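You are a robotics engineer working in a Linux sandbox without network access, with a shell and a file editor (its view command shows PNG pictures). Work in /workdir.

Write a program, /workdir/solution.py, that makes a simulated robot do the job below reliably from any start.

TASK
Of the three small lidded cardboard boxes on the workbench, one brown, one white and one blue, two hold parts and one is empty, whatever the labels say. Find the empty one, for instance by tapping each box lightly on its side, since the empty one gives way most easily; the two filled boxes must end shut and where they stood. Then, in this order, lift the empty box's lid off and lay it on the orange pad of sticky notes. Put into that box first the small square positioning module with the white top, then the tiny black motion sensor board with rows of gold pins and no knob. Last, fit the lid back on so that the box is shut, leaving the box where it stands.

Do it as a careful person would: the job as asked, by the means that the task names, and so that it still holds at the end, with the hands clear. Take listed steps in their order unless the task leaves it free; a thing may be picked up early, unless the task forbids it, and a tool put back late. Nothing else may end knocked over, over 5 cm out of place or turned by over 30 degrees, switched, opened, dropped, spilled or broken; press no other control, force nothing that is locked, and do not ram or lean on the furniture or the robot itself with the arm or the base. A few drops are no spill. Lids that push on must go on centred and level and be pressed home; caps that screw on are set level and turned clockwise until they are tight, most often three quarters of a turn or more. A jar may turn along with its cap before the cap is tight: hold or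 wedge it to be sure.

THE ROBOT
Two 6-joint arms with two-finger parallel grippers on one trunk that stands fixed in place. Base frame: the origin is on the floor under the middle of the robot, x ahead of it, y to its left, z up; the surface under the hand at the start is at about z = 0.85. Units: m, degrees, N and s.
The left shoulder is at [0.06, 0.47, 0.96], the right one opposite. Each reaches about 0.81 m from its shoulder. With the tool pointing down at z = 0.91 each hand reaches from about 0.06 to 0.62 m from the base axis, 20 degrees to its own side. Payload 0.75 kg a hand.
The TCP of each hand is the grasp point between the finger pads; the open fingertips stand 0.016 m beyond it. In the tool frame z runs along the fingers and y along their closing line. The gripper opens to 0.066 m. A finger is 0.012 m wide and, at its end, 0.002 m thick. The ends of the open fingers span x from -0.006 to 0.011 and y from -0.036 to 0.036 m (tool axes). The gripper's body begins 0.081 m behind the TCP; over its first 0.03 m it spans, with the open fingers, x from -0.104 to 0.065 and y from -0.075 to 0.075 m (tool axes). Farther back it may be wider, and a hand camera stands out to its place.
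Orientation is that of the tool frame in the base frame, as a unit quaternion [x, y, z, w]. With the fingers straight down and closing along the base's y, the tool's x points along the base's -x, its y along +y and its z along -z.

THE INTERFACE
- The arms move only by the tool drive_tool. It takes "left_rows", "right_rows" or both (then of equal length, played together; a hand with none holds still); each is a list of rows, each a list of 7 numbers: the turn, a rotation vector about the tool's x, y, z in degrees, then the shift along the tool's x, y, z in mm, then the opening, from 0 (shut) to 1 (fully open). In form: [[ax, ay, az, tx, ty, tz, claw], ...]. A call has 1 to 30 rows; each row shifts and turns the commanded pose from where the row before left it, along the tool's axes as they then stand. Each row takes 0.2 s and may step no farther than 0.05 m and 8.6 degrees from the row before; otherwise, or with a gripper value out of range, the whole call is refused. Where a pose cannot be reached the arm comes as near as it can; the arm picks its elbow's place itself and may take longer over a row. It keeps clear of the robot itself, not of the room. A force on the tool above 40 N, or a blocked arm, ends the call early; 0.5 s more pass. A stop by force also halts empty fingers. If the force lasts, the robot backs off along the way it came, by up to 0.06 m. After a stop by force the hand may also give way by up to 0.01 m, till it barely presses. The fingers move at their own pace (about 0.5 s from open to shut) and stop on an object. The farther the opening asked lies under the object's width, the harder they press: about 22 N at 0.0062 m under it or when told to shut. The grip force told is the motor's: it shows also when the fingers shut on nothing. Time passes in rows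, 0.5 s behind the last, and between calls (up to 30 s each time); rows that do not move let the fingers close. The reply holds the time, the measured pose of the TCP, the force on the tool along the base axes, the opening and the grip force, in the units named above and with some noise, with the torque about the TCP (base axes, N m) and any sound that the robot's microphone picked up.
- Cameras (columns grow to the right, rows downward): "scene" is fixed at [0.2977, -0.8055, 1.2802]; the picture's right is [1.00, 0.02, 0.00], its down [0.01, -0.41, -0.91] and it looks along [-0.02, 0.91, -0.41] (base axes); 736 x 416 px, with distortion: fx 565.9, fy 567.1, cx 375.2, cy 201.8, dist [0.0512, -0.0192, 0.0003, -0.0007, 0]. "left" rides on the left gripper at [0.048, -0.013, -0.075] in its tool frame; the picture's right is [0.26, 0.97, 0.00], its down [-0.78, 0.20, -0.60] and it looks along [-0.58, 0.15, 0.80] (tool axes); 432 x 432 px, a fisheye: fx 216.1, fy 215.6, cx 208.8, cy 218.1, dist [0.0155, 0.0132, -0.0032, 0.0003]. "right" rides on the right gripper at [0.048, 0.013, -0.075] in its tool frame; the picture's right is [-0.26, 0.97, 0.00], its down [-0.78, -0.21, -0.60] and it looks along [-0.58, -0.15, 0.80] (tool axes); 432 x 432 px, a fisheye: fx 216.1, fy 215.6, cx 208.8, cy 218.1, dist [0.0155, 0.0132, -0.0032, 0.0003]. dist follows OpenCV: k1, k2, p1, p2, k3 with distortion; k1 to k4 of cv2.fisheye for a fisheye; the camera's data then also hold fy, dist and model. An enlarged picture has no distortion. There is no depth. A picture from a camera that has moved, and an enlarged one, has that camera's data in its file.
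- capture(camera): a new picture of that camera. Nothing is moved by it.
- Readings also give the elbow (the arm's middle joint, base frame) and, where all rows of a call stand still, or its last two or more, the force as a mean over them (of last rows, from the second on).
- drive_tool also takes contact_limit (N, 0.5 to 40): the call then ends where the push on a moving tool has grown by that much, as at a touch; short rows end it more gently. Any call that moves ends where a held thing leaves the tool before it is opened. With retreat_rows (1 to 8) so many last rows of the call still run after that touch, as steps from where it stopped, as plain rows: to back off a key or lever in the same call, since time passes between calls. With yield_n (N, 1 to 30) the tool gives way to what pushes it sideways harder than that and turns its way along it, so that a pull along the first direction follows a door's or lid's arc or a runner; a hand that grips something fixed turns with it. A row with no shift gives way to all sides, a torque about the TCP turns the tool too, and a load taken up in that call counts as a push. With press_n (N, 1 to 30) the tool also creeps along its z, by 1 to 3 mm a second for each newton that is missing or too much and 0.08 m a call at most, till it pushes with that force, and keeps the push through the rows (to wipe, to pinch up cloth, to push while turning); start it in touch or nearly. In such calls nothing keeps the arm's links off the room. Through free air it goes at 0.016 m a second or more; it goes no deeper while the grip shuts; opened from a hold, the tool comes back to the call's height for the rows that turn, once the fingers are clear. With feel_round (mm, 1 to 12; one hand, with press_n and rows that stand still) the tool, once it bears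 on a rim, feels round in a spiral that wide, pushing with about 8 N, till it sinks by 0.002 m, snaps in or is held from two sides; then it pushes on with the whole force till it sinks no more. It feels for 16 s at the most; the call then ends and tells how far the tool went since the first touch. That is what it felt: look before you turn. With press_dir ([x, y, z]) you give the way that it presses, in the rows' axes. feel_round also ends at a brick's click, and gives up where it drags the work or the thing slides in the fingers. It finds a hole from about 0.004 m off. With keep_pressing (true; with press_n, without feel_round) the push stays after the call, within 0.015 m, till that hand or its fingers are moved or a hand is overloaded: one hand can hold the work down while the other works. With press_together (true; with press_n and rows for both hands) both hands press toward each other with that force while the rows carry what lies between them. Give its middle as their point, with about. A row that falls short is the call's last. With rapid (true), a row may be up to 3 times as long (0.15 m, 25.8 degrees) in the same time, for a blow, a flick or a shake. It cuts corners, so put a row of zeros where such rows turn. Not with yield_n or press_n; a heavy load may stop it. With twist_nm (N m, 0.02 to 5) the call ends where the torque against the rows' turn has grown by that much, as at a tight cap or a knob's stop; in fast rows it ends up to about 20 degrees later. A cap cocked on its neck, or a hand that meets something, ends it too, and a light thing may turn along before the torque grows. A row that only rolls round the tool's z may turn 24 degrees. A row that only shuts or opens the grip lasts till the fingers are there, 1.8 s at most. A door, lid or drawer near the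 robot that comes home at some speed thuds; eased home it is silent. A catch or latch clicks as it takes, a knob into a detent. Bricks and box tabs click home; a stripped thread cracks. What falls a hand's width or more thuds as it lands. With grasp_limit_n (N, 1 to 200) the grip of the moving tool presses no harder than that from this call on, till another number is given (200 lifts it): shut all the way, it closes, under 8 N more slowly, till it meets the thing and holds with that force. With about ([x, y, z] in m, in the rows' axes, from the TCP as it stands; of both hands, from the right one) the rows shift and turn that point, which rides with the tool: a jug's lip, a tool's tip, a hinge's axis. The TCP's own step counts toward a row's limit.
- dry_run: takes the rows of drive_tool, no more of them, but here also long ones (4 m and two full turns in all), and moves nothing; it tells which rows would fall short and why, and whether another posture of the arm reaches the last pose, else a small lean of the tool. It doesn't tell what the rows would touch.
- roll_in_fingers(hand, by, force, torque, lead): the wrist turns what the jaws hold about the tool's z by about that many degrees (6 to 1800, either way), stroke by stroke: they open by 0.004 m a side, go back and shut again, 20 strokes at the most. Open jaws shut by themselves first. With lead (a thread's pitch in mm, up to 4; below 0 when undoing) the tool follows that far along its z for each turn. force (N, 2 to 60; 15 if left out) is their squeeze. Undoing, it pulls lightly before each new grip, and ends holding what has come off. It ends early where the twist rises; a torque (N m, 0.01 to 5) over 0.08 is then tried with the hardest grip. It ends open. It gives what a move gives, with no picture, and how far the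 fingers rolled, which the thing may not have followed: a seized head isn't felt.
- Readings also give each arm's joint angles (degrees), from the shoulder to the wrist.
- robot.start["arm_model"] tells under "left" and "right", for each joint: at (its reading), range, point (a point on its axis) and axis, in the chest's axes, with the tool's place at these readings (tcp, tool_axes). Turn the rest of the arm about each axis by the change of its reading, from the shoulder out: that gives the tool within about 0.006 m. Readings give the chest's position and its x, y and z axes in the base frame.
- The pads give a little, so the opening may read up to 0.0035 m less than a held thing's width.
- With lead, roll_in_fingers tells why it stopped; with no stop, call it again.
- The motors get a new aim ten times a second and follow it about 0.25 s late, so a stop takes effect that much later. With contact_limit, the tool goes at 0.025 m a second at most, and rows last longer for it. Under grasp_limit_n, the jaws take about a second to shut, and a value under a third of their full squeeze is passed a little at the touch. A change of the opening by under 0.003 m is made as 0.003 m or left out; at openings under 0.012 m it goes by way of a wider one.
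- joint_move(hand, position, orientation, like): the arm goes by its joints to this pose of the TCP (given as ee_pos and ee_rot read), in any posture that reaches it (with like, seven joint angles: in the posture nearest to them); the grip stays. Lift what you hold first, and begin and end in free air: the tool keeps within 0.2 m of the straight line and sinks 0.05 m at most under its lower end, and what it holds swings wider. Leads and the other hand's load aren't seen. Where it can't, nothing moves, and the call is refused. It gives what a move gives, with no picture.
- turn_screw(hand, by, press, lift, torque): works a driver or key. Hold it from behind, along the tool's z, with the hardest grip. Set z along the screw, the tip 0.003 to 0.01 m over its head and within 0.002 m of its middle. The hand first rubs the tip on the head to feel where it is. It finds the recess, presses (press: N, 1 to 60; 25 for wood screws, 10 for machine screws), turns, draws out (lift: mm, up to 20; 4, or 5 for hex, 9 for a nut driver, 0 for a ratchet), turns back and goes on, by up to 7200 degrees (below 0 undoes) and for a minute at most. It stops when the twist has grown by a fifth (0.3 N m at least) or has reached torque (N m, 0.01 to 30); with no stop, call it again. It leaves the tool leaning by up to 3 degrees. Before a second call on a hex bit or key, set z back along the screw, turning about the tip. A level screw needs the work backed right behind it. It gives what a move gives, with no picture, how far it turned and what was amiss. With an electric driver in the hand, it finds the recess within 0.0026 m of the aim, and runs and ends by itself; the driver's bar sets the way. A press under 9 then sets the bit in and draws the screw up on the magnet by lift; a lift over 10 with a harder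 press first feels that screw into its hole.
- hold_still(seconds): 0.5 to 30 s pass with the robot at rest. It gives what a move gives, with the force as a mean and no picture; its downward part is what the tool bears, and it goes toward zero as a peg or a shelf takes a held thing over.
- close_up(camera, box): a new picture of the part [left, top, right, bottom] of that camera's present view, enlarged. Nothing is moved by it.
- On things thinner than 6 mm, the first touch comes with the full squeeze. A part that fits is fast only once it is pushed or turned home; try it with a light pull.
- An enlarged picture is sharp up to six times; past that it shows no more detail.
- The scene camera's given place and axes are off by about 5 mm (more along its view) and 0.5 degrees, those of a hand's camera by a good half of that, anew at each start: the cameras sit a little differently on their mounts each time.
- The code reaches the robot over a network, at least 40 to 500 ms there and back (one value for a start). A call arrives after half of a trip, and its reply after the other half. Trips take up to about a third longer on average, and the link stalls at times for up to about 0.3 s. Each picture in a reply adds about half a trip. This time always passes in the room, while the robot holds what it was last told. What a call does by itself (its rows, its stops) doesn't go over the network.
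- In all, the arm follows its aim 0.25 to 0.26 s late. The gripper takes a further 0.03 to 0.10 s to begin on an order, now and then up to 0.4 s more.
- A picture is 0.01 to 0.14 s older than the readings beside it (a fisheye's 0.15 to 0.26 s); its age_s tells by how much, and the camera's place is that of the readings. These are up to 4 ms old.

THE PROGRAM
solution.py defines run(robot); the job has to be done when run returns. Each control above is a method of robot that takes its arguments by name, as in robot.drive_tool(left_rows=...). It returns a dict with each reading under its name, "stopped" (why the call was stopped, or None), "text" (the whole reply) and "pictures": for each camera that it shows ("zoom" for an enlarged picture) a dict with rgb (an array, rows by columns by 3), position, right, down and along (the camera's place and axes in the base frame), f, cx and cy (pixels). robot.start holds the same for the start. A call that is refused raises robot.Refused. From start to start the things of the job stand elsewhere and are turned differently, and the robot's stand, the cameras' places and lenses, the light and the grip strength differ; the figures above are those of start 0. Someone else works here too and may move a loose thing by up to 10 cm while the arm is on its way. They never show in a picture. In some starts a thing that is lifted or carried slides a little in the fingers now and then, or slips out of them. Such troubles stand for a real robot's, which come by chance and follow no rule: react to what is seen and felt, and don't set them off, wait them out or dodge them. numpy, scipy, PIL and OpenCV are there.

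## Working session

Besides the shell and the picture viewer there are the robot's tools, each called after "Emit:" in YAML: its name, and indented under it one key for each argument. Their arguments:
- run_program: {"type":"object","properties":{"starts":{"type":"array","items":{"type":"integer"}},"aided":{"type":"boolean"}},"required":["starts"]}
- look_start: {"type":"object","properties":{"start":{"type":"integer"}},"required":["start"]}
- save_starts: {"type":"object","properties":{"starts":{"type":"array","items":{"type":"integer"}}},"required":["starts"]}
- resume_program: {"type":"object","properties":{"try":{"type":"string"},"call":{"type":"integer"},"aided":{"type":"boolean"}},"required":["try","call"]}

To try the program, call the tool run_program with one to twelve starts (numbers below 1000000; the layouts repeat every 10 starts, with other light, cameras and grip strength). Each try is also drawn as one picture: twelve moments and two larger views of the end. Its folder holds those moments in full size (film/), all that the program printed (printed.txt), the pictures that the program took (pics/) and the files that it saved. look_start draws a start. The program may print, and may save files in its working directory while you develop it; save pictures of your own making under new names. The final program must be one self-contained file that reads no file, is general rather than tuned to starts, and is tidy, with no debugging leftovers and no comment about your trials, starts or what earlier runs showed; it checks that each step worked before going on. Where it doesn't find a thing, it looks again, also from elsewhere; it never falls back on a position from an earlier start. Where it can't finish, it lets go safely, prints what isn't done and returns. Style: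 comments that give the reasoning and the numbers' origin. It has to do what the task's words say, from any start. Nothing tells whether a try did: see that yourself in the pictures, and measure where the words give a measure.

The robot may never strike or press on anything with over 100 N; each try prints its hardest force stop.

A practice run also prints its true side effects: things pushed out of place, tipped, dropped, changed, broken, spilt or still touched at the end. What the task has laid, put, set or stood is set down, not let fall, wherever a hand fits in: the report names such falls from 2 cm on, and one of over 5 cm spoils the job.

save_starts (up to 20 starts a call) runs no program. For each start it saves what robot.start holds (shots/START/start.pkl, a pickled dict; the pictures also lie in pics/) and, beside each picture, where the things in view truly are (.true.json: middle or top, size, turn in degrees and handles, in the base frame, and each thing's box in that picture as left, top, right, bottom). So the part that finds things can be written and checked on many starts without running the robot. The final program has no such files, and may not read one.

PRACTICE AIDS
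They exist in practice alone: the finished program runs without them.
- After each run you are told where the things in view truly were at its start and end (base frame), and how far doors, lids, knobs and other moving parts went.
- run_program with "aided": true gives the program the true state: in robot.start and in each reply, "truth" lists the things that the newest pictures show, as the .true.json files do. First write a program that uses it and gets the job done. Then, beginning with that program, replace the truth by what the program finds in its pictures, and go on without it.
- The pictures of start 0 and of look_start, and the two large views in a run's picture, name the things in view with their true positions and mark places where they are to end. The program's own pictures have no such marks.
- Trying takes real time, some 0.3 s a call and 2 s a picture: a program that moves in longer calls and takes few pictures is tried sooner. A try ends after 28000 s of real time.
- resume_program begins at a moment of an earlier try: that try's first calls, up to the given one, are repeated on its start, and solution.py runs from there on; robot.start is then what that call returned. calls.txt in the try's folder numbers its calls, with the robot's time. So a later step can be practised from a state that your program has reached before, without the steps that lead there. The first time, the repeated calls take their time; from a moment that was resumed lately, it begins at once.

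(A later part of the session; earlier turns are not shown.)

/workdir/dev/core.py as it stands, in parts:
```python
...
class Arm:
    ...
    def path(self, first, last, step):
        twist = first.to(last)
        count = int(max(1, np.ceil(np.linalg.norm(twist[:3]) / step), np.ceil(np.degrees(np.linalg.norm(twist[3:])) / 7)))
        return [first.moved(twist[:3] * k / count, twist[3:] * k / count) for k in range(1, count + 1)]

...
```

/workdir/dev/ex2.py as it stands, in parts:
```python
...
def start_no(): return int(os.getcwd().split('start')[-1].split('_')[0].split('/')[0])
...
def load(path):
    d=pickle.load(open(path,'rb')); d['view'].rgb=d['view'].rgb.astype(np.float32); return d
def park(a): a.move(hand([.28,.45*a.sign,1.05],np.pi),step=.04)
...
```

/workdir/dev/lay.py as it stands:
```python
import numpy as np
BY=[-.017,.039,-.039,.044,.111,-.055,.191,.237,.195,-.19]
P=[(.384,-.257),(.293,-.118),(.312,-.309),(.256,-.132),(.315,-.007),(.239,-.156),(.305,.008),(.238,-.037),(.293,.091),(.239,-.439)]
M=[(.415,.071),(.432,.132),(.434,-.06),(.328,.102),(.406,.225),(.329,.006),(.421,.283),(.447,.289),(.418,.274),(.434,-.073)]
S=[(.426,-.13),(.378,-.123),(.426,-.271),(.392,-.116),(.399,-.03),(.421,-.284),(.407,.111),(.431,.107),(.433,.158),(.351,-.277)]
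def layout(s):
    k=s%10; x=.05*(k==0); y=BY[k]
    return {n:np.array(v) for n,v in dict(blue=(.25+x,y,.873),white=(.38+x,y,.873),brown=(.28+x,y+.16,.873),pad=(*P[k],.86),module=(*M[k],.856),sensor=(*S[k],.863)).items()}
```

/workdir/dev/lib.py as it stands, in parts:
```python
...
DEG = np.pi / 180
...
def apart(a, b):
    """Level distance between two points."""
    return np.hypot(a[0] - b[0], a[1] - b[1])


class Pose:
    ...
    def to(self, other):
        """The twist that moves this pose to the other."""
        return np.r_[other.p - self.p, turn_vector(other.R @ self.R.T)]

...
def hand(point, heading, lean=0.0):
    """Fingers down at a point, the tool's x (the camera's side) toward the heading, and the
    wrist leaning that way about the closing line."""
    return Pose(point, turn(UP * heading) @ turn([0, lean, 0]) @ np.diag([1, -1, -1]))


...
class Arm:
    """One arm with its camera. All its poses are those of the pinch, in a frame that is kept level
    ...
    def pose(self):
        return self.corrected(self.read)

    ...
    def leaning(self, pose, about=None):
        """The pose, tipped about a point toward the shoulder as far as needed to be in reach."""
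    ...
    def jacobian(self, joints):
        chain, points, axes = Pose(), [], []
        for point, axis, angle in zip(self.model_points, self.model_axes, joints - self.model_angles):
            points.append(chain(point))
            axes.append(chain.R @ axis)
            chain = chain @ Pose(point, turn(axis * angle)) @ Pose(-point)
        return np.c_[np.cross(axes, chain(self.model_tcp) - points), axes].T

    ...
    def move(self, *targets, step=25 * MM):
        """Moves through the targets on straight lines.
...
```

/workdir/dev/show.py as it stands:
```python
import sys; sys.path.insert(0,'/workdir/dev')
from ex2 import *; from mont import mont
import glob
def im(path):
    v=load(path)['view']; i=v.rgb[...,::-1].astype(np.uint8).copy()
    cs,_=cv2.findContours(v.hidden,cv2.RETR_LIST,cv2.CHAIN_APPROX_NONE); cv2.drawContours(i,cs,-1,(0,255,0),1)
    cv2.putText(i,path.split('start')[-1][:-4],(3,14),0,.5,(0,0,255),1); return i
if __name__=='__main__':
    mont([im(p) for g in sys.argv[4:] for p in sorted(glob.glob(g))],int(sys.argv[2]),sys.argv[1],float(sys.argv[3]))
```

Emit:
run_program:
  starts: [0,1,2,3,4,5,7,8,9]

```text
start 0: the program ran to its end; ended at 314 s after 145 calls; force stops 0; side effects: none; picture: runs/014_start0/film.png
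truly, at the start (base frame, m): 
truly, at the end (base frame, m): box lid middle [0.431, -0.015, 0.869], turned -90.0 degrees; sticky notes middle [0.384, -0.257, 0.855], turned 122.0 degrees; positioning module middle [0.415, 0.071, 0.853], turned 20.0 degrees; parts box middle [0.432, -0.015, 0.861], turned -90.0 degrees; motion sensor board middle [0.426, -0.13, 0.856], turned 70.0 degrees; servo plug middle [0.623, -0.186, 0.853], turned 0.0 degrees; box lid middle [0.3, -0.015, 0.869], turned -90.0 degrees; parts box middle [0.301, -0.015, 0.861], turned -90.0 degrees; black lead middle [0.549, -0.033, 0.864]; servo lead middle [0.611, -0.067, 0.856]; header board middle [0.68, -0.295, 0.858], turned -90.0 degrees; servo tester switch middle [0.695, -0.181, 0.88], turned to -12.0 degrees (shut -12.0, open 12.0); soldering iron middle [0.679, -0.425, 0.891], turned 0.0 degrees; encoder knob middle [0.559, 0.019, 0.875], turned to 0.0 degrees (shut 0.0, open 360.0); rotary encoder middle [0.563, 0.019, 0.859], turned -87.0 degrees; servo tester dial middle [0.706, -0.152, 0.884], turned to 0.0 degrees (shut -90.0, open 90.0)
truly, parts that move: encoder knob turns from 0 (shut) to 360 (open) degrees: 0 at the start, 0 to 0 on the way, 0 at the end; solder spool turns from 0 (shut) to 360 (open) degrees: -0 at the start, -0 to -0 on the way, -0 at the end; servo tester switch turns from -12 (shut) to 12 (open) degrees: -12 at the start, -12 to -12 on the way, -12 at the end; servo tester dial turns from -90 (shut) to 90 (open) degrees: 0 at the start, 0 to 0 on the way, 0 at the end
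blue [-1.4  0.2  0.5] 0.2 | brown [-0.5 -0.8 -0.3] 0.1 | white [-1.7  0.9  0.2] 0.2

start 1: the program ran to its end; ended at 191 s after 120 calls; force stops 0; side effects: none; picture: runs/014_start1/film.png
truly, at the start (base frame, m): 
truly, at the end (base frame, m): 
truly, parts that move: encoder knob turns from 0 (shut) to 360 (open) degrees: 0 at the start, 0 to 0 on the way, 0 at the end; meter dial turns from -60 (shut) to 60 (open) degrees: -60 at the start, -60 to -60 on the way, -60 at the end; servo tester switch turns from -12 (shut) to 12 (open) degrees: -12 at the start, -12 to -12 on the way, -12 at the end
blue the left arm was stopped: stopped in row 5 (left hand): the held thing left the tool; the commanded pose is now the measured one
blue [ -4.2  -2.5 -10. ] 4.0 | brown [-0.7 -1.1  0.3] 0.1 | white [ 0.3 -1.2  0.2] 0.1

start 2: the program ran to its end; ended at 230 s after 134 calls; force stops 0; side effects: none; picture: runs/014_start2/film.png
truly, at the start (base frame, m): box lid middle [0.38, -0.039, 0.869], turned -90.0 degrees; sticky notes middle [0.312, -0.309, 0.855], turned 141.0 degrees; positioning module middle [0.434, -0.06, 0.853], turned 85.0 degrees; parts box middle [0.38, -0.039, 0.861], turned -90.0 degrees; motion sensor board middle [0.426, -0.271, 0.856], turned 142.0 degrees; box lid middle [0.28, 0.121, 0.869], turned -90.0 degrees; box lid middle [0.25, -0.039, 0.869], turned -90.0 degrees; parts box middle [0.28, 0.121, 0.861], turned -90.0 degrees; parts box middle [0.25, -0.039, 0.861], turned -90.0 degrees; soldering iron middle [0.629, -0.425, 0.891], turned 0.0 degrees; header board middle [0.63, -0.295, 0.858], turned -90.0 degrees; encoder knob middle [0.509, 0.019, 0.875],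 turned to 0.0 degrees (shut 0.0, open 360.0); black lead middle [0.499, -0.033, 0.864]; rotary encoder middle [0.513, 0.019, 0.859], turned -87.0 degrees; display module middle [0.513, 0.066, 0.854], turned -88.0 degrees; servo plug middle [0.573, -0.186, 0.853], turned 0.0 degrees
truly, at the end (base frame, m): box lid middle [0.379, -0.039, 0.869], turned -90.0 degrees; sticky notes middle [0.312, -0.309, 0.855], turned 141.0 degrees; positioning module middle [0.434, -0.06, 0.853], turned 85.0 degrees; parts box middle [0.38, -0.039, 0.861], turned -90.0 degrees; motion sensor board middle [0.426, -0.271, 0.856], turned 142.0 degrees; box lid middle [0.251, -0.039, 0.869], turned -90.0 degrees; parts box middle [0.252, -0.038, 0.861], turned -90.0 degrees; servo plug middle [0.573, -0.186, 0.853], turned 0.0 degrees; soldering iron middle [0.629, -0.425, 0.891], turned 0.0 degrees; header board middle [0.63, -0.295, 0.858], turned -90.0 degrees; brass tip cleaner middle [0.56, -0.51, 0.863], turned -90.0 degrees; probe lead middle [0.542, 0.524, 0.857]; black lead middle [0.499, -0.033, 0.864]; servo lead middle [0.561, -0.068, 0.856]; servo tester switch middle [0.644, -0.181, 0.88], turned to -12.0 degrees (shut -12.0, open 12.0); box lid middle [0.281, 0.121, 0.869], turned -90.0 degrees
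truly, parts that move: encoder knob turns from 0 (shut) to 360 (open) degrees: 0 at the start, 0 to 0 on the way, 0 at the end; servo tester switch turns from -12 (shut) to 12 (open) degrees: -12 at the start, -12 to -12 on the way, -12 at the end; servo tester dial turns from -90 (shut) to 90 (open) degrees: 0 at the start, 0 to 0 on the way, 0 at the end
blue [0.  1.2 0.3] 0.1 | brown [-0.1 -0.4 -0.3] 0.1 | white [ 0.2 -0.8  0. ] 0.2

start 3: the program ran to its end; ended at 224 s after 129 calls; force stops 0; side effects: none; picture: runs/014_start3/film.png
truly, at the start (base frame, m): box lid middle [0.38, 0.044, 0.869], turned -90.0 degrees; sticky notes middle [0.256, -0.132, 0.855], turned -22.0 degrees; positioning module middle [0.328, 0.102, 0.853], turned 42.0 degrees; parts box middle [0.38, 0.044, 0.861], turned -90.0 degrees; motion sensor board middle [0.392, -0.116, 0.856], turned -65.0 degrees; box lid middle [0.25, 0.044, 0.869], turned -90.0 degrees; parts box middle [0.25, 0.044, 0.861], turned -90.0 degrees; box lid middle [0.28, 0.204, 0.869], turned -90.0 degrees; parts box middle [0.28, 0.204, 0.861], turned -90.0 degrees; black lead middle [0.499, -0.083, 0.864]; red lead middle [0.503, 0.095, 0.865]; encoder knob middle [0.509, -0.031, 0.875], turned to 0.0 degrees (shut 0.0, open 360.0); rotary encoder middle [0.513, -0.031, 0.859], turned -87.0 degrees; display module middle [0.513, 0.016, 0.854], turned -88.0 degrees; protective film middle [0.513, 0.012, 0.86], turned -88.0 degrees; charger board middle [0.516, -0.01, 0.854], turned -89.0 degrees
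truly, at the end (base frame, m): box lid middle [0.38, 0.044, 0.869], turned -90.0 degrees; sticky notes middle [0.256, -0.132, 0.855], turned -22.0 degrees; positioning module middle [0.328, 0.102, 0.853], turned 42.0 degrees; parts box middle [0.381, 0.044, 0.861], turned -90.0 degrees; motion sensor board middle [0.392, -0.116, 0.856], turned -65.0 degrees; box lid middle [0.25, 0.043, 0.869], turned -90.0 degrees; parts box middle [0.25, 0.042, 0.861], turned -90.0 degrees; black lead middle [0.499, -0.083, 0.864]; encoder knob middle [0.509, -0.031, 0.875], turned to 0.0 degrees (shut 0.0, open 360.0); rotary encoder middle [0.513, -0.031, 0.859], turned -87.0 degrees; charger board middle [0.516, -0.01, 0.854], turned -89.0 degrees; protective film middle [0.513, 0.012, 0.86], turned -88.0 degrees; display module middle [0.513, 0.016, 0.854], turned -88.0 degrees; box lid middle [0.279, 0.203, 0.869], turned -90.0 degrees; servo lead middle [0.561, -0.117, 0.856]; parts box middle [0.28, 0.203, 0.861], turned -90.0 degrees
truly, parts that move: encoder knob turns from 0 (shut) to 360 (open) degrees: 0 at the start, 0 to 0 on the way, 0 at the end; meter dial turns from -60 (shut) to 60 (open) degrees: -60 at the start, -60 to -60 on the way, -60 at the end; servo tester switch turns from -12 (shut) to 12 (open) degrees: -12 at the start, -12 to -12 on the way, -12 at the end; servo tester dial turns from -90 (shut) to 90 (open) degrees: 0 at the start, 0 to 0 on the way, 0 at the end
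blue [-1.4  0.5  0.1] 0.4 | brown [-0.8  0.9  0.2] 0.3 | white [ 0.6  0.1 -0.1] 0.2

start 4: the program ran to its end; ended at 237 s after 128 calls; force stops 0; side effects: none; picture: runs/014_start4/film.png
truly, at the start (base frame, m): 
truly, at the end (base frame, m): 
truly, parts that move: encoder knob turns from 0 (shut) to 360 (open) degrees: 0 at the start, 0 to 0 on the way, 0 at the end; servo tester switch turns from -12 (shut) to 12 (open) degrees: -12 at the start, -12 to -12 on the way, -12 at the end; servo tester dial turns from -90 (shut) to 90 (open) degrees: 0 at the start, 0 to 0 on the way, 0 at the end
blue [-1.  -0.2  0.3] 0.5 | brown [-0.5  0.1  0.4] 0.6 | white [-1.1 -0.4 -0. ] 0.0

start 5: the program ran to its end; ended at 230 s after 128 calls; force stops 0; side effects: none; picture: runs/014_start5/film.png
truly, at the start (base frame, m): 
truly, at the end (base frame, m): box lid middle [0.381, -0.055, 0.869], turned -90.0 degrees; sticky notes middle [0.239, -0.156, 0.855], turned -21.0 degrees; positioning module middle [0.329, 0.006, 0.853], turned 70.0 degrees; parts box middle [0.382, -0.055, 0.861], turned -90.0 degrees; motion sensor board middle [0.421, -0.284, 0.856], turned -56.0 degrees; box lid middle [0.25, -0.055, 0.869], turned -90.0 degrees; parts box middle [0.25, -0.055, 0.861], turned -90.0 degrees; box lid middle [0.279, 0.104, 0.869], turned -90.0 degrees; parts box middle [0.279, 0.104, 0.861], turned -90.0 degrees; black lead middle [0.499, -0.033, 0.864]; encoder knob middle [0.509, 0.019, 0.875], turned to 0.0 degrees (shut 0.0, open 360.0); rotary encoder middle [0.513, 0.019, 0.859], turned -87.0 degrees; probe lead middle [0.542, 0.524, 0.857]; servo lead middle [0.561, -0.067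, 0.856]; servo plug middle [0.573, -0.186, 0.853], turned 0.0 degrees; charger board middle [0.516, 0.04, 0.854], turned -89.0 degrees
truly, parts that move: servo tester switch turns from -12 (shut) to 12 (open) degrees: -12 at the start, -12 to -12 on the way, -12 at the end; encoder knob turns from 0 (shut) to 360 (open) degrees: 0 at the start, 0 to 0 on the way, 0 at the end; servo tester dial turns from -90 (shut) to 90 (open) degrees: 0 at the start, 0 to 0 on the way, 0 at the end; solder spool turns from 0 (shut) to 360 (open) degrees: -0 at the start, -0 to -0 on the way, -0 at the end
blue [ 0.1 -0.6  0.2] 0.1 | brown [-0.9  0.7  0.4] 0.3 | white [ 0.3  0.4 -0.4] 0.2

start 7: the program crashed; ended at 91 s after 56 calls; force stops 0; side effects: parts box lid was pushed out of place; picture: runs/014_start7/film.png
truly, at the start (base frame, m): box lid middle [0.38, 0.237, 0.869], turned -90.0 degrees; sticky notes middle [0.238, -0.037, 0.855], turned -9.0 degrees; positioning module middle [0.447, 0.289, 0.853], turned 129.0 degrees; parts box middle [0.38, 0.237, 0.861], turned -90.0 degrees; motion sensor board middle [0.431, 0.107, 0.856], turned -39.0 degrees; brass tip cleaner middle [0.56, -0.51, 0.863], turned -90.0 degrees; solder wire middle [0.538, -0.602, 0.876]; iron cord middle [0.552, -0.582, 0.857]; solder spool middle [0.57, -0.605, 0.888], turned to -0.0 degrees (shut 0.0, open 360.0); soldering iron middle [0.629, -0.425, 0.891], turned 0.0 degrees; box lid middle [0.28, 0.397, 0.869], turned -90.0 degrees; solder reel stand middle [0.57, -0.605, 0.874], turned -90.0 degrees; parts box middle [0.28, 0.397, 0.861], turned -90.0 degrees; box lid middle [0.25, 0.237, 0.869], turned -90.0 degrees; iron rest middle [0.657, -0.425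, 0.876], turned -90.0 degrees; parts box middle [0.25, 0.237, 0.861], turned -90.0 degrees
truly, at the end (base frame, m): box lid middle [0.38, 0.237, 0.869], turned -90.0 degrees; sticky notes middle [0.238, -0.037, 0.855], turned -9.0 degrees; positioning module middle [0.447, 0.289, 0.853], turned 129.0 degrees; parts box middle [0.38, 0.237, 0.861], turned -90.0 degrees; motion sensor board middle [0.431, 0.107, 0.856], turned -39.0 degrees; box lid middle [0.328, 0.372, 0.854], turned -90.0 degrees; cement resistor middle [0.293, 0.398, 0.856], turned -90.0 degrees; parts box middle [0.28, 0.397, 0.861], turned -90.0 degrees; cement resistor middle [0.28, 0.395, 0.856], turned -90.0 degrees; box lid middle [0.251, 0.237, 0.869], turned -90.0 degrees; parts box middle [0.252, 0.236, 0.861], turned -90.0 degrees; probe lead middle [0.542, 0.524, 0.857]; red lead middle [0.503, 0.145, 0.865]; test probe middle [0.615, 0.365, 0.857], turned -90.0 degrees; probe lead middle [0.61, 0.495, 0.86]; test probe middle [0.665, 0.365, 0.857], turned -90.0 degrees
truly, parts that move: solder spool turns from 0 (shut) to 360 (open) degrees: -0 at the start, -0 to -0 on the way, -0 at the end; servo tester switch turns from -12 (shut) to 12 (open) degrees: -12 at the start, -12 to -12 on the way, -12 at the end; encoder knob turns from 0 (shut) to 360 (open) degrees: 0 at the start, 0 to 0 on the way, 0 at the end
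Traceback (most recent call last):
  File "solution.py", line 42, in run
    a.move(peek(lid)); keep(f'{name}_open',a.close_view(box(block(BOX)),.008),p=box,arm=a.pose)
    ~~~~~~^^^^^^^^^^^
  File "/workdir/dev/lib.py", line 424, in move
    self.send(aims[1:] + [pushed] * 2 + self.between(pushed, way[-1].moved(self.jacobian(joints) @ rest), 0.045))
    ~~~~~~~~~^^^^^^^^^^^^^^^^^^^^^^^^^^^^^^^^^^^^^^^^^^^^^^^^^^^^^^^^^^^^^^^^^^^^^^^^^^^^^^^^^^^^^^^^^^^^^^^^^^^^
  File "/workdir/dev/lib.py", line 401, in send
    raise Trouble(f"the {self.side} arm was stopped: {self.reply['stopped']}")
lib.Trouble: the left arm was stopped: stopped in row 7 (left hand): the held thing left the tool; the commanded pose is now the measured one

start 8: the program ran to its end; ended at 176 s after 117 calls; force stops 0; side effects: none; picture: runs/014_start8/film.png
truly, at the start (base frame, m): box lid middle [0.38, 0.195, 0.869], turned -90.0 degrees; sticky notes middle [0.293, 0.091, 0.855], turned -40.0 degrees; positioning module middle [0.418, 0.274, 0.853], turned 63.0 degrees; parts box middle [0.38, 0.195, 0.861], turned -90.0 degrees; motion sensor board middle [0.433, 0.158, 0.856], turned -56.0 degrees; box lid middle [0.28, 0.355, 0.869], turned -90.0 degrees; brass tip cleaner middle [0.56, -0.56, 0.863], turned -90.0 degrees; parts box middle [0.28, 0.355, 0.861], turned -90.0 degrees; soldering iron middle [0.629, -0.475, 0.891], turned 0.0 degrees; box lid middle [0.25, 0.195, 0.869], turned -90.0 degrees; solder wire middle [0.538, -0.652, 0.876]; iron cord middle [0.552, -0.632, 0.857]; parts box middle [0.25, 0.195, 0.861], turned -90.0 degrees; solder spool middle [0.57, -0.655, 0.888], turned to -0.0 degrees (shut 0.0, open 360.0); solder reel stand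 middle [0.57, -0.655, 0.874], turned -90.0 degrees; header board middle [0.63, -0.345, 0.858], turned -90.0 degrees
truly, at the end (base frame, m): 
truly, parts that move: solder spool turns from 0 (shut) to 360 (open) degrees: -0 at the start, -0 to -0 on the way, -0 at the end; servo tester switch turns from -12 (shut) to 12 (open) degrees: -12 at the start, -12 to -12 on the way, -12 at the end; encoder knob turns from 0 (shut) to 360 (open) degrees: 0 at the start, 0 to 0 on the way, 0 at the end
blue [ 0.4 -1.   0.1] 0.2 | brown [-0.4 -0.8  0.1] 0.2 | white [ 0.  -0.7 -0.3] 0.0

start 9: the program ran to its end; ended at 181 s after 119 calls; force stops 0; side effects: none; picture: runs/014_start9/film.png
truly, at the start (base frame, m): box lid middle [0.38, -0.19, 0.869], turned -90.0 degrees; sticky notes middle [0.239, -0.439, 0.855], turned -57.0 degrees; positioning module middle [0.434, -0.073, 0.853], turned 37.0 degrees; parts box middle [0.38, -0.19, 0.861], turned -90.0 degrees; motion sensor board middle [0.351, -0.277, 0.856], turned 148.0 degrees; probe lead middle [0.542, 0.424, 0.857]; probe lead middle [0.61, 0.395, 0.86]; meter dial middle [0.69, 0.45, 0.89], turned to -60.0 degrees (shut -60.0, open 60.0); hot plate switch middle [0.641, 0.647, 0.877], turned to -12.0 degrees (shut -12.0, open 12.0); multimeter middle [0.696, 0.45, 0.873], turned -90.0 degrees; test probe middle [0.665, 0.265, 0.857], turned -90.0 degrees; reflow hot plate middle [0.718, 0.605, 0.883], turned -90.0 degrees; brass tip cleaner middle [0.56, -0.61, 0.863], turned -90.0 degrees; soldering iron middle [0.629, -0.525, 0.891], turned 0.0 degrees; solder wire middle [0.538, -0.702, 0.876]; iron cord middle [0.552, -0.682, 0.857]
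truly, at the end (base frame, m): box lid middle [0.379, -0.19, 0.869], turned -90.0 degrees; sticky notes middle [0.239, -0.439, 0.855], turned -57.0 degrees; positioning module middle [0.411, 0.017, 0.853], turned 37.0 degrees; parts box middle [0.38, -0.189, 0.861], turned -90.0 degrees; motion sensor board middle [0.351, -0.277, 0.856], turned 148.0 degrees; box lid middle [0.249, -0.188, 0.869], turned -90.0 degrees; parts box middle [0.25, -0.188, 0.861], turned -90.0 degrees; probe lead middle [0.542, 0.424, 0.857]; brass tip cleaner middle [0.56, -0.61, 0.863], turned -90.0 degrees; soldering iron middle [0.629, -0.525, 0.891], turned 0.0 degrees; probe lead middle [0.61, 0.395, 0.86]; solder wire middle [0.538, -0.702, 0.876]; iron cord middle [0.552, -0.682, 0.857]; header board middle [0.63, -0.395, 0.858], turned -90.0 degrees; black lead middle [0.499, -0.133, 0.864]; solder spool middle [0.57, -0.705, 0.888], turned to -0.0 degrees (shut 0.0, open 360.0)
truly, parts that move: meter dial turns from -60 (shut) to 60 (open) degrees: -60 at the start, -60 to -60 on the way, -60 at the end; hot plate switch turns from -12 (shut) to 12 (open) degrees: -12 at the start, -12 to -12 on the way, -12 at the end; solder spool turns from 0 (shut) to 360 (open) degrees: -0 at the start, -0 to -0 on the way, -0 at the end; encoder knob turns from 0 (shut) to 360 (open) degrees: 0 at the start, 0 to 0 on the way, 0 at the end; servo tester switch turns from -12 (shut) to 12 (open) degrees: -12 at the start, -12 to -12 on the way, -12 at the end
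blue [-1.6 -0.6  0. ] 0.1 | brown [10.3  6.8  1.6] 6.6 | white [-0.1 -0.9  0.1] 0.1
```

```bash
cd /workdir
python3 dev/show.py dev/m1.png 9 0.38 "runs/014_start?/blue_open.pkl" "runs/014_start?/brown_open.pkl" "runs/014_start?/white_open.pkl"; grep -A6 "^brown far" runs/014_start9/log.txt; grep -A6 "^blue far" runs/014_start1/log.txt;  grep -A6 "^brown far" runs/014_start7/log.txt; grep -h level runs/014_start[0349]/log.txt; grep -h "far\|near" runs/014_start?/log.txt | awk '{print $(NF-1),$NF}' | sort | head -8 | xargs
```

```text
brown far [281.7 -33.2 873.7] yaw -87.0 tilt [0.4 0.1] 1.00 0.91
  near [279.  -32.9 873.3] yaw -87.8 tilt [0.4 0.1] 0.98 0.91
  level right [-1.3 -4.2 -0. ] -3.468805970444855 lean 0.0
  held True 0.0481 [ 0.9  0.1 -0.1] yaw -0.3 tilt [-0.1 -0.1] 0.95
   miss True [ 0.2 -0.6 -1.2] [-1.1 -1.1 -1.6] [-1.8 -2.3  4. ] [ 1.1 -0.6 -4.3] [ 1.4  2.4 -5.1] [ 1.   2.4 -6.2]
  after [10.3  6.8  1.6] yaw 2.0 tilt [6.6 0.1] 0.71
white far [ 381.  -189.2  871.1] yaw -87.8 tilt [-0.7 -0.8] 1.00 0.95
blue far [249.2  40.5 872.9] yaw 90.5 tilt [ 0.4 -0.6] 1.00 0.94
  near [250.3  39.7 873.3] yaw 90.6 tilt [-0.2  0.3] 1.00 0.93
  level left [-0.2 -0.1  0. ] 0.24257434664665123 lean 0.0
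  held True 0.0481 [ 0.5  0.  -0. ] yaw 0.1 tilt [-0.4 -0.7] 0.91
  after [ -4.2  -2.5 -10. ] yaw -0.8 tilt [-0.9 -3.8] 0.30
brown far [279.1 198.9 873.5] yaw 90.6 tilt [-0.   0.1] 1.00 0.93
  near [279.5 199.5 873. ] yaw 90.7 tilt [ 0.1 -0. ] 1.00 0.91
brown far [283.2 397.6 873.7] yaw 87.1 tilt [ 0.2 -0.8] 1.00 0.91
  near [281.2 397.4 873. ] yaw 86.9 tilt [ 0.4 -0. ] 1.00 0.90
  level left [-2.   1.7 -0. ] -0.7569052082261329 lean 0.0
  held True 0.048 [ 0.   0.  -0.2] yaw -0.4 tilt [-0.2 -0.4] 0.95
  level right [-1.2 -3.4 -0. ] -2.7719661359180137 lean 0.0
  level left [-3.7  2.5 -0. ] 0.6841306770832833 lean 0.0
  level right [-2.2 -2.4  0. ] -4.885923324100427 lean 12.0
  level left [-2.9 -0.8 -0. ] -1.0387828264123433 lean 0.0
  level left [-2.5 -1.6 -0. ] -1.1394654799901094 lean 0.0
  level left [-2.1 -1.9 -0. ] -1.4362511570271685 lean 0.0
  level left [ 0.6 -1.2 -0. ] -3.2466917508485738 lean 0.0
  level left [ 0.9 -0.7 -0. ] -2.0997883754786395 lean 0.0
  level left [ 0.6 -1.  -0. ] -2.8575959442797005 lean 0.0
  level right [-1.5 -3.5  0. ] -2.5032890338021474 lean 0.0
  level right [-1.3 -4.2 -0. ] -3.468805970444855 lean 0.0
  level right [-2.4 -3.3  0. ] -2.6650977158089173 lean 0.0
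0.50 0.93 0.85 0.94 0.86 0.92 0.90 0.91 0.90 0.92 0.91 0.94 0.93 0.94 0.95 0.92
```

View /workdir/dev/m1.png

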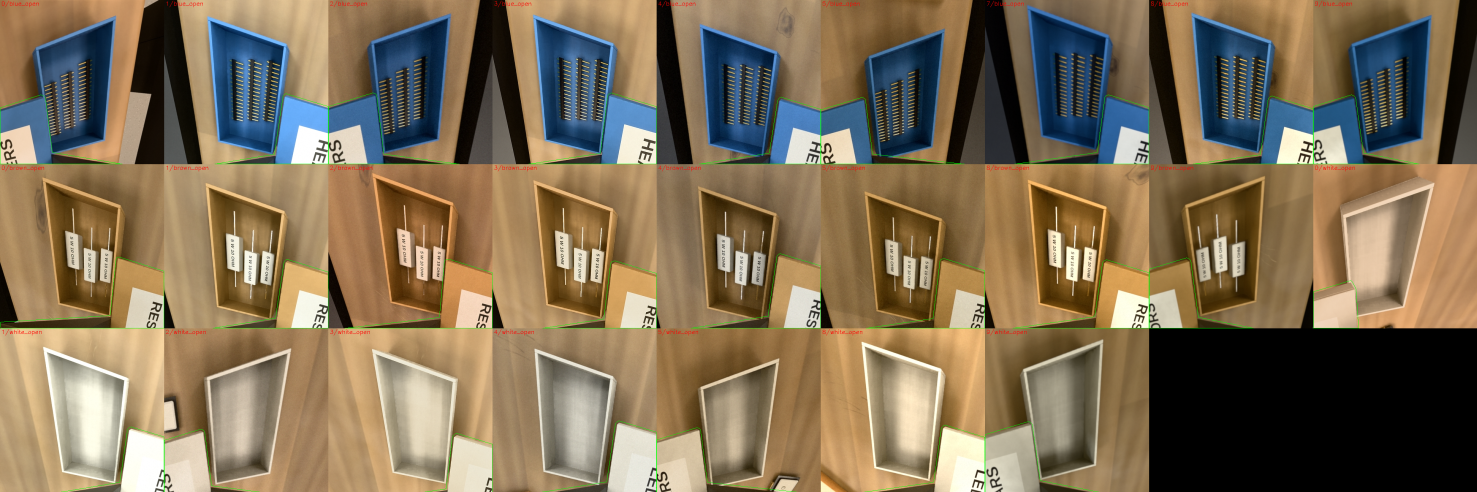

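```bash
cd /workdir
cat > solution.py <<'EOF'
import sys; sys.path.insert(0,'/workdir/dev')
from ex2 import *
def run(robot):
    arms=[Arm(robot,s) for s in('left','right')]; rng=np.random.default_rng(start_no()); D=[]
    for a in arms: park(a)
    for a in arms:
        send=a.send
        def spy(aims,**k):
            j0=a.joints; send(aims,**k); n=len(aims)
            pushed=[x for x,y in zip(aims,aims[1:]) if x is y][-1]
            J=a.jacobian(a.joints)
            D.append(dict(side=a.side,j0=j0,j=a.joints,trail=np.linalg.solve(J,a.read.to(pushed)),J=J,p=a.read.p,R=a.read.R,sh=a.shoulder,n=n))
        a.send=spy
        for x,y in[(.28,.3),(.38,.04),(.25,.15),(.43,.25),(.26,.0),(.40,.12)]:
            c=np.array([x,y*a.sign,.93])
            for k in range(11):
                t=a.leaning(hand(c+rng.uniform(-1,1,3)*[.01,.01,.012],a.sign*np.pi/2)); a.move(t,step=.025 if k==0 else .008)
                D[-1]['miss']=a.pose.to(t); D[-1]['k']=k
        a.send=send; park(a)
    pickle.dump(D,open('lag.pkl','wb'))
EOF
```

```text
(no output)
```

Emit:
run_program:
  starts: [9,4,1]

```text
start 9: the program ran to its end; ended at 276 s after 136 calls; force stops 0; side effects: none; picture: runs/015_start9/film.png
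truly, at the start (base frame, m): box lid middle [0.38, -0.19, 0.869], turned -90.0 degrees; sticky notes middle [0.239, -0.439, 0.855], turned -57.0 degrees; positioning module middle [0.434, -0.073, 0.853], turned 37.0 degrees; parts box middle [0.38, -0.19, 0.861], turned -90.0 degrees; motion sensor board middle [0.351, -0.277, 0.856], turned 148.0 degrees; probe lead middle [0.542, 0.424, 0.857]; probe lead middle [0.61, 0.395, 0.86]; meter dial middle [0.69, 0.45, 0.89], turned to -60.0 degrees (shut -60.0, open 60.0); hot plate switch middle [0.641, 0.647, 0.877], turned to -12.0 degrees (shut -12.0, open 12.0); multimeter middle [0.696, 0.45, 0.873], turned -90.0 degrees; test probe middle [0.665, 0.265, 0.857], turned -90.0 degrees; reflow hot plate middle [0.718, 0.605, 0.883], turned -90.0 degrees; brass tip cleaner middle [0.56, -0.61, 0.863], turned -90.0 degrees; soldering iron middle [0.629, -0.525, 0.891], turned 0.0 degrees; solder wire middle [0.538, -0.702, 0.876]; iron cord middle [0.552, -0.682, 0.857]
truly, at the end (base frame, m): box lid middle [0.38, -0.19, 0.869], turned -90.0 degrees; sticky notes middle [0.239, -0.439, 0.855], turned -57.0 degrees; positioning module middle [0.434, -0.073, 0.853], turned 37.0 degrees; parts box middle [0.38, -0.19, 0.861], turned -90.0 degrees; motion sensor board middle [0.351, -0.277, 0.856], turned 148.0 degrees; box lid middle [0.25, -0.19, 0.869], turned -90.0 degrees; probe lead middle [0.542, 0.424, 0.857]; parts box middle [0.25, -0.19, 0.861], turned -90.0 degrees; brass tip cleaner middle [0.56, -0.61, 0.863], turned -90.0 degrees; soldering iron middle [0.629, -0.525, 0.891], turned 0.0 degrees; probe lead middle [0.61, 0.395, 0.86]; solder wire middle [0.538, -0.702, 0.876]; header board middle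 [0.63, -0.395, 0.858], turned -90.0 degrees; iron cord middle [0.552, -0.682, 0.857]; solder spool middle [0.57, -0.705, 0.888], turned to -0.0 degrees (shut 0.0, open 360.0); solder reel stand middle [0.57, -0.705, 0.874], turned -90.0 degrees
truly, parts that move: meter dial turns from -60 (shut) to 60 (open) degrees: -60 at the start, -60 to -60 on the way, -60 at the end; hot plate switch turns from -12 (shut) to 12 (open) degrees: -12 at the start, -12 to -12 on the way, -12 at the end; solder spool turns from 0 (shut) to 360 (open) degrees: -0 at the start, -0 to -0 on the way, -0 at the end; encoder knob turns from 0 (shut) to 360 (open) degrees: 0 at the start, 0 to 0 on the way, 0 at the end

start 4: the program ran to its end; ended at 317 s after 136 calls; force stops 0; side effects: none; picture: runs/015_start4/film.png
truly, at the start (base frame, m): 
truly, at the end (base frame, m): box lid middle [0.38, 0.111, 0.869], turned -90.0 degrees; sticky notes middle [0.315, -0.007, 0.855], turned -66.0 degrees; positioning module middle [0.406, 0.225, 0.853], turned 170.0 degrees; parts box middle [0.38, 0.111, 0.861], turned -90.0 degrees; motion sensor board middle [0.399, -0.03, 0.856], turned -120.0 degrees; box lid middle [0.28, 0.271, 0.869], turned -90.0 degrees; parts box middle [0.28, 0.271, 0.861], turned -90.0 degrees; probe lead middle [0.542, 0.424, 0.857]; brass tip cleaner middle [0.56, -0.61, 0.863], turned -90.0 degrees; soldering iron middle [0.629, -0.525, 0.891], turned 0.0 degrees; probe lead middle [0.61, 0.395, 0.86]; box lid middle [0.25, 0.111, 0.869], turned -90.0 degrees; parts box middle [0.25, 0.111, 0.861], turned -90.0 degrees; solder wire middle [0.538, -0.702, 0.876]; header board middle [0.63, -0.395, 0.858], turned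 -90.0 degrees; iron cord middle [0.551, -0.682, 0.857]
truly, parts that move: encoder knob turns from 0 (shut) to 360 (open) degrees: 0 at the start, 0 to 0 on the way, 0 at the end; servo tester switch turns from -12 (shut) to 12 (open) degrees: -12 at the start, -12 to -12 on the way, -12 at the end

start 1: the program ran to its end; ended at 282 s after 136 calls; force stops 0; side effects: none; picture: runs/015_start1/film.png
truly, at the start (base frame, m): 
truly, at the end (base frame, m): box lid middle [0.38, 0.039, 0.869], turned -90.0 degrees; sticky notes middle [0.293, -0.118, 0.855], turned 144.0 degrees; positioning module middle [0.432, 0.132, 0.853], turned -139.0 degrees; parts box middle [0.38, 0.039, 0.861], turned -90.0 degrees; motion sensor board middle [0.378, -0.123, 0.856], turned 39.0 degrees; box lid middle [0.28, 0.199, 0.869], turned -90.0 degrees; parts box middle [0.28, 0.199, 0.861], turned -90.0 degrees; probe lead middle [0.542, 0.474, 0.857]; brass tip cleaner middle [0.56, -0.56, 0.863], turned -90.0 degrees; soldering iron middle [0.629, -0.475, 0.891], turned 0.0 degrees; iron cord middle [0.551, -0.632, 0.857]; probe lead middle [0.61, 0.445, 0.86]; solder spool middle [0.57, -0.655, 0.888], turned to -0.0 degrees (shut 0.0, open 360.0); solder reel stand middle [0.57, -0.655, 0.874], turned -90.0 degrees; test probe middle [0.615, 0.315, 0.857], turned -90.0 degrees; header board middle [0.63, -0.345, 0.858], turned -90.0 degrees
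truly, parts that move: encoder knob turns from 0 (shut) to 360 (open) degrees: 0 at the start, 0 to 0 on the way, 0 at the end; meter dial turns from -60 (shut) to 60 (open) degrees: -60 at the start, -60 to -60 on the way, -60 at the end; servo tester switch turns from -12 (shut) to 12 (open) degrees: -12 at the start, -12 to -12 on the way, -12 at the end; servo tester dial turns from -90 (shut) to 90 (open) degrees: 0 at the start, 0 to 0 on the way, 0 at the end; solder spool turns from 0 (shut) to 360 (open) degrees: -0 at the start, -0 to -0 on the way, -0 at the end
```

```bash
cd /workdir && cat > dev/t4.py <<'EOF'
import sys; sys.path.insert(0,'/workdir/dev')
from ex2 import *
import matplotlib; matplotlib.use('Agg'); import matplotlib.pyplot as plt
fig,ax=plt.subplots(5,6,figsize=(15,9))
col=0
for s in(9,4,1):
  D=pickle.load(open(f'runs/015_start{s}/lag.pkl','rb'))
  for side in('left','right'):
    E=[d for d in D if d['side']==side]
    dj=np.array([d['j']-d['j0'] for d in E])/DEG; tr=np.array([d['trail'] for d in E])/DEG
    r=np.array([apart(d['p']-.2*d['R'][:,2],d['sh']) for d in E]); m=np.array([d['miss'][:3] for d in E])*1000
    print(s,side,'rms',np.sqrt((m**2).mean(0)),'max',abs(m).max(0))
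    for row,k in enumerate((0,1,2,3,4)):
        for sel,c in((dj[:,k]>.15,'r'),(dj[:,k]<-.15,'b'),(abs(dj[:,k])<=.15,'0.7')): ax[row,col].plot(r[sel],tr[sel,k],'.',c=c)
        ax[row,col].set_title(f'{s}{side} j{k}',fontsize=8)
    col+=1
plt.tight_layout(); plt.savefig('dev/m1.png',dpi=90)
EOF
python3 dev/t4.py
```

```text
Traceback (most recent call last):
  File "/workdir/dev/t4.py", line 3, in <module>
    import matplotlib; matplotlib.use('Agg'); import matplotlib.pyplot as plt
    ^^^^^^^^^^^^^^^^^
ModuleNotFoundError: No module named 'matplotlib'
```

View /workdir/dev/m1.png

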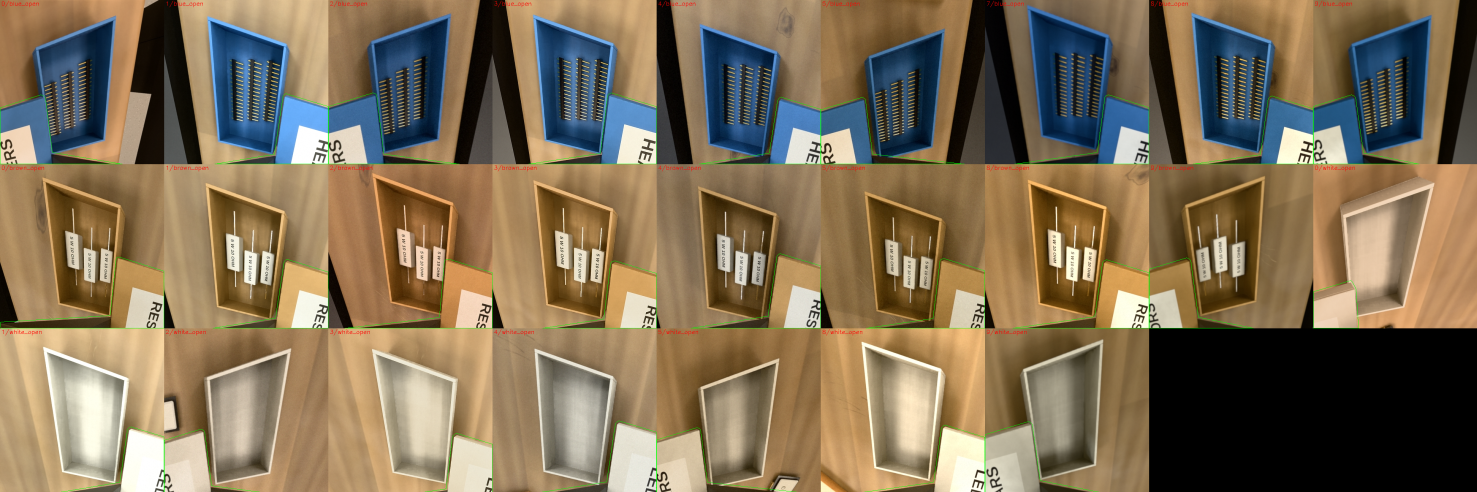

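```bash
cd /workdir && cat > dev/t4.py <<'EOF'
import sys; sys.path.insert(0,'/workdir/dev')
from ex2 import *
for s in(9,4,1):
  D=pickle.load(open(f'runs/015_start{s}/lag.pkl','rb'))
  for side in('left','right'):
    E=[d for d in D if d['side']==side]
    dj=np.array([d['j']-d['j0'] for d in E])/DEG; tr=np.array([d['trail'] for d in E])/DEG
    r=np.array([apart(d['p']-.2*d['R'][:,2],d['sh']) for d in E]); m=np.array([d['miss'][:3] for d in E])*1000
    print(s,side,'rms',np.sqrt((m**2).mean(0)),'max',abs(m).max(0))
    for k in range(6):
        o=f'   j{k}'
        for sel in(dj[:,k]>.25,dj[:,k]<-.25):
            if sel.sum()<5: continue
            A=np.c_[np.ones(sel.sum()),r[sel]-.45]; c=np.linalg.lstsq(A,tr[sel,k],rcond=None)[0]
            o+=f' | {c[0]:+.2f} {c[1]:+.2f}/m sd {np.std(tr[sel,k]-A@c):.2f} n{sel.sum()}'
        if k<3 or side=='left': print(o)
EOF
python3 dev/t4.py
```

```text
9 left rms [0.8 1.  4.9] max [ 2.6  2.9 16. ]
   j0 | +0.03 +0.80/m sd 0.08 n25 | -0.29 -0.01/m sd 0.09 n26
   j1 | +0.03 -3.55/m sd 0.18 n33 | -2.11 -6.52/m sd 0.19 n22
   j2 | +0.58 +1.82/m sd 0.26 n33 | -0.05 +3.08/m sd 0.19 n29
   j3 | +1.04 -0.00/m sd 0.44 n7 | +0.49 -0.58/m sd 0.33 n5
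   j4 | -0.23 -2.67/m sd 0.16 n29 | -0.28 -0.27/m sd 0.15 n33
   j5 | -0.04 +1.94/m sd 0.17 n23 | -0.41 +1.05/m sd 0.16 n28
9 right rms [0.9 1.2 3.3] max [ 2.8  3.6 14.3]
   j0 | +0.04 +0.14/m sd 0.11 n26 | -0.32 +0.17/m sd 0.10 n30
   j1 | +0.14 -1.05/m sd 0.11 n28 | -2.05 -4.99/m sd 0.52 n29
   j2 | +0.05 -0.36/m sd 0.31 n31 | -0.79 -0.58/m sd 0.29 n31
4 left rms [0.9 0.9 2.7] max [ 2.5  3.5 12.3]
   j0 | +0.12 -0.27/m sd 0.13 n27 | -0.17 +0.17/m sd 0.10 n27
   j1 | +0.40 -3.09/m sd 0.18 n27 | -1.74 -5.89/m sd 0.13 n33
   j2 | +0.50 +1.75/m sd 0.21 n29 | -0.08 +3.06/m sd 0.32 n31
   j3 | +0.56 +2.12/m sd 0.47 n11 | -0.08 +3.33/m sd 0.43 n12
   j4 | +0.09 -2.68/m sd 0.23 n30 | -0.08 +0.31/m sd 0.22 n29
   j5 | -0.03 +0.07/m sd 0.29 n26 | -0.29 +0.01/m sd 0.22 n28
4 right rms [0.9 0.9 1.5] max [1.9 2.  4.9]
   j0 | +0.31 -0.70/m sd 0.10 n26 | +0.03 -0.91/m sd 0.08 n24
   j1 | +0.72 -2.11/m sd 0.18 n28 | -1.62 -5.58/m sd 0.19 n31
   j2 | +0.59 +2.68/m sd 0.33 n31 | -0.27 +2.16/m sd 0.22 n30
1 left rms [0.8 0.8 3.7] max [ 2.   2.8 13.7]
   j0 | +0.22 -0.16/m sd 0.09 n27 | -0.11 -0.85/m sd 0.11 n29
   j1 | +0.65 -2.50/m sd 0.14 n31 | -1.64 -5.73/m sd 0.10 n30
   j2 | +0.46 +1.85/m sd 0.24 n29 | -0.24 +2.40/m sd 0.20 n31
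   j3 | +0.33 +0.86/m sd 0.35 n9 | -0.21 +0.76/m sd 0.48 n15
   j4 | +0.00 -1.99/m sd 0.17 n31 | -0.09 -0.90/m sd 0.18 n31
   j5 | +0.29 -0.78/m sd 0.22 n28 | -0.01 -1.49/m sd 0.21 n30
1 right rms [0.8 1.  1.7] max [1.9 3.5 8.9]
   j0 | +0.28 +0.25/m sd 0.09 n31 | +0.04 -0.21/m sd 0.10 n27
   j1 | +0.35 -2.03/m sd 0.20 n35 | -1.58 -4.59/m sd 0.50 n26
   j2 | +0.61 +1.18/m sd 0.35 n25 | -0.17 +2.37/m sd 0.33 n34
```

```bash
cd /workdir && cat > dev/t5.py <<'EOF'
import sys; sys.path.insert(0,'/workdir/dev')
from ex2 import *
DS=[[d for d in pickle.load(open(f'runs/015_start{s}/lag.pkl','rb')) if d['side']==side] for s in(9,4,1) for side in('left','right')]
def prior(r):
    u=r-.45
    return np.array([0,-.7-4*u,.1+2*u,0,0,0]),np.array([.15,1.1+1.6*u,.35,.3,.05,.15])
def ev(q,R,p0,qd,show=False):
    out=[];first=[]
    for E in DS:
        x=np.zeros((6,2)); P=np.tile(np.diag([p0**2,.1**2]),(6,1,1))
        for i,d in enumerate(E):
            dj=(d['j']-d['j0'])/DEG; r=apart(d['p']-.2*d['R'][:,2],d['sh']); sag,band=prior(r); s=np.sign(dj); mv=abs(dj)>.15
            e=np.where(mv,d['trail']/DEG-(sag+x[:,0]+s*(band+x[:,1])),0)
            (first if i<1 else out).append((d['J']@(e*DEG))[:3]*1000)
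            P[:,0,0]+=q**2+(qd*np.linalg.norm(dj))**2; P[:,1,1]+=(.3*q)**2
            for k in np.flatnonzero(mv):
                h=np.array([1,s[k]]); K=P[k]@h/(h@P[k]@h+R**2); x[k]+=K*e[k]; P[k]-=np.outer(K,h@P[k])
    out=np.array(out)
    if show: print(np.array(first).T, np.sort(abs(out[:,2]))[-12:])
    return np.sqrt((out**2).mean(0)),np.percentile(abs(out[:,2]),[50,90,98])
np.set_printoptions(precision=2)
for q,qd in((.01,0),(.03,0),(.06,0),(.12,0),(.01,.003),(.03,.003),(.02,.008)): print(q,qd,*ev(q,.15,.3,qd))
ev(.03,.15,.3,.003,True)
def ev2(g1,g2):
    out=[]
    for E in DS:
        x=np.zeros((6,2))
        for i,d in enumerate(E):
            dj=(d['j']-d['j0'])/DEG; r=apart(d['p']-.2*d['R'][:,2],d['sh']); sag,band=prior(r); s=np.sign(dj); mv=abs(dj)>.15
            e=np.where(mv,d['trail']/DEG-(sag+x[:,0]+s*(band+x[:,1])),0)
            if i>2: out.append((d['J']@(e*DEG))[:3]*1000)
            x[:,0]+=g1*e; x[:,1]+=g2*e*s
    out=np.array(out); return np.sqrt((out**2).mean(0)),np.percentile(abs(out[:,2]),[50,90,98])
for g in((.2,.1),(.3,.1),(.4,.1),(.4,.2),(.6,.2)): print(g,*ev2(*g))
E=DS[1]
for d in E[:30]: print(((d['j']-d['j0'])/DEG)[1:5],(d['trail']/DEG)[1:5],round(apart(d['p']-.2*d['R'][:,2],d['sh']),2),d['miss'][2]*1000//1)
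EOF
python3 dev/t5.py
```

```text
0.01 0 [1.1  1.09 1.76] [0.75 2.19 3.47]
0.03 0 [1.06 1.07 1.77] [0.69 2.07 3.61]
0.06 0 [1.05 1.06 1.8 ] [0.72 2.14 3.64]
0.12 0 [1.07 1.08 1.91] [0.71 2.16 5.1 ]
0.01 0.003 [1.07 1.06 1.78] [0.68 2.08 3.79]
0.03 0.003 [1.06 1.05 1.8 ] [0.67 2.13 3.8 ]
0.02 0.008 [1.12 1.08 2.01] [0.68 2.12 4.49]
[[ 2.03  1.01  2.78  4.15  0.23 -1.2 ]
 [-3.48  5.06 -2.17  1.48  0.07 -1.45]
 [ 4.71  4.72  1.89  2.79 -1.07 -0.96]] [ 3.68  3.74  3.77  3.8   3.82  4.47  4.53  4.57  5.48  7.03 16.33 17.84]
(0.2, 0.1) [1.01 1.05 1.79] [0.71 2.04 3.59]
(0.3, 0.1) [1.   1.03 1.81] [0.71 2.08 3.83]
(0.4, 0.1) [1.01 1.04 1.85] [0.7  1.94 4.53]
(0.4, 0.2) [1.03 1.07 1.96] [0.71 2.12 5.1 ]
(0.6, 0.2) [1.07 1.12 2.13] [0.75 2.21 5.19]
[ 14.    9.5  -0.8 -22.7] [ 0.35 -0.42  0.77 -0.4 ] 0.28 1.0
[ 1.7  1.8  0.  -3.9] [ 0.34  0.27  1.08 -0.22] 0.28 1.0
[-0.2 -0.9  0.4  1.5] [-1.14 -0.52  1.29  0.17] 0.28 1.0
[ 1.5 -2.7  0.4  0.9] [ 0.24 -0.4   1.06  0.01] 0.29 0.0
[-0.7  3.2 -0.3 -2.7] [-1.07  0.37  0.52 -0.27] 0.28 -1.0
[-1.3 -1.3  0.   2.9] [-1.3  -0.43  0.7   0.01] 0.28 1.0
[-0.5  3.3  0.3 -3.1] [-1.28  0.39  0.95 -0.16] 0.27 0.0
[ 1.1 -1.1 -0.1  0. ] [ 0.35 -0.47  0.49 -0.21] 0.28 -1.0
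[-0.8 -2.  -0.3  2.8] [-1.02 -0.83  0.72  0.19] 0.28 0.0
[-0.8 -0.5  0.4  1.2] [-1.13 -0.91  0.98  0.47] 0.28 1.0
[ 1.  -0.4  0.  -0.6] [ 0.35 -0.89  0.33 -0.06] 0.28 0.0
[ 51.6 -72.5  -0.4  21.5] [-0.05 -0.67  0.73  0.04] 0.54 2.0
[ 1.7 -3.3  0.4  1.4] [-0.08 -0.74  0.95  0.08] 0.55 1.0
[-1.6  5.8 -0.2 -2.8] [-2.45  0.    0.56 -0.15] 0.54 14.0
[-0.6 -1.6 -0.1  1.9] [-3.01 -0.05  1.22 -0.12] 0.54 14.0
[ 0.   0.7  0.2 -1.5] [-1.16  0.12  0.99 -0.27] 0.54 1.0
[ 0.  -3.  -0.2  2.2] [-0.7  -0.26  0.71 -0.08] 0.54 -2.0
[ 0.   3.   0.2 -2. ] [-2.    0.17  1.07 -0.16] 0.54 8.0
[ 3.  -6.  -0.3  2.3] [ 0.25 -0.88  0.7  -0.  ] 0.55 -1.0
[-1.4  4.9  0.5 -2.8] [-2.78  0.59  1.03 -0.35] 0.55 7.0
[-2.6  3.2 -0.3 -1.1] [-2.63  0.37  0.53 -0.42] 0.54 1.0
[-0.5  1.4  0.2 -1.2] [-2.41 -0.23  0.94  0.21] 0.53 1.0
[-33.4  47.   -0.5 -14.2] [-1.78  0.12  0.79 -0.11] 0.37 -5.0
[ 1.5  3.3  0.3 -4.1] [ 0.22  0.09  1.11 -0.17] 0.37 -1.0
[-1.7 -0.2 -0.3  1.5] [-1.78 -0.84  0.83  0.14] 0.37 -1.0
[-0.6 -0.7  0.1  1.4] [-1.9  -0.68  1.52  0.29] 0.37 -1.0
[ 2.3 -1.7  0.3 -0.1] [ 0.08 -0.81  1.44  0.02] 0.38 1.0
[-1.5  2.3  0.  -1.2] [-1.69 -0.01  0.63 -0.02] 0.37 -1.0
[ 0.3  0.5  0.  -0.7] [ 0.19  0.21  0.59 -0.21] 0.37 -2.0
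[ 1.7 -2.2  0.   0.7] [ 0.07 -0.9   0.66  0.31] 0.38 1.0
```

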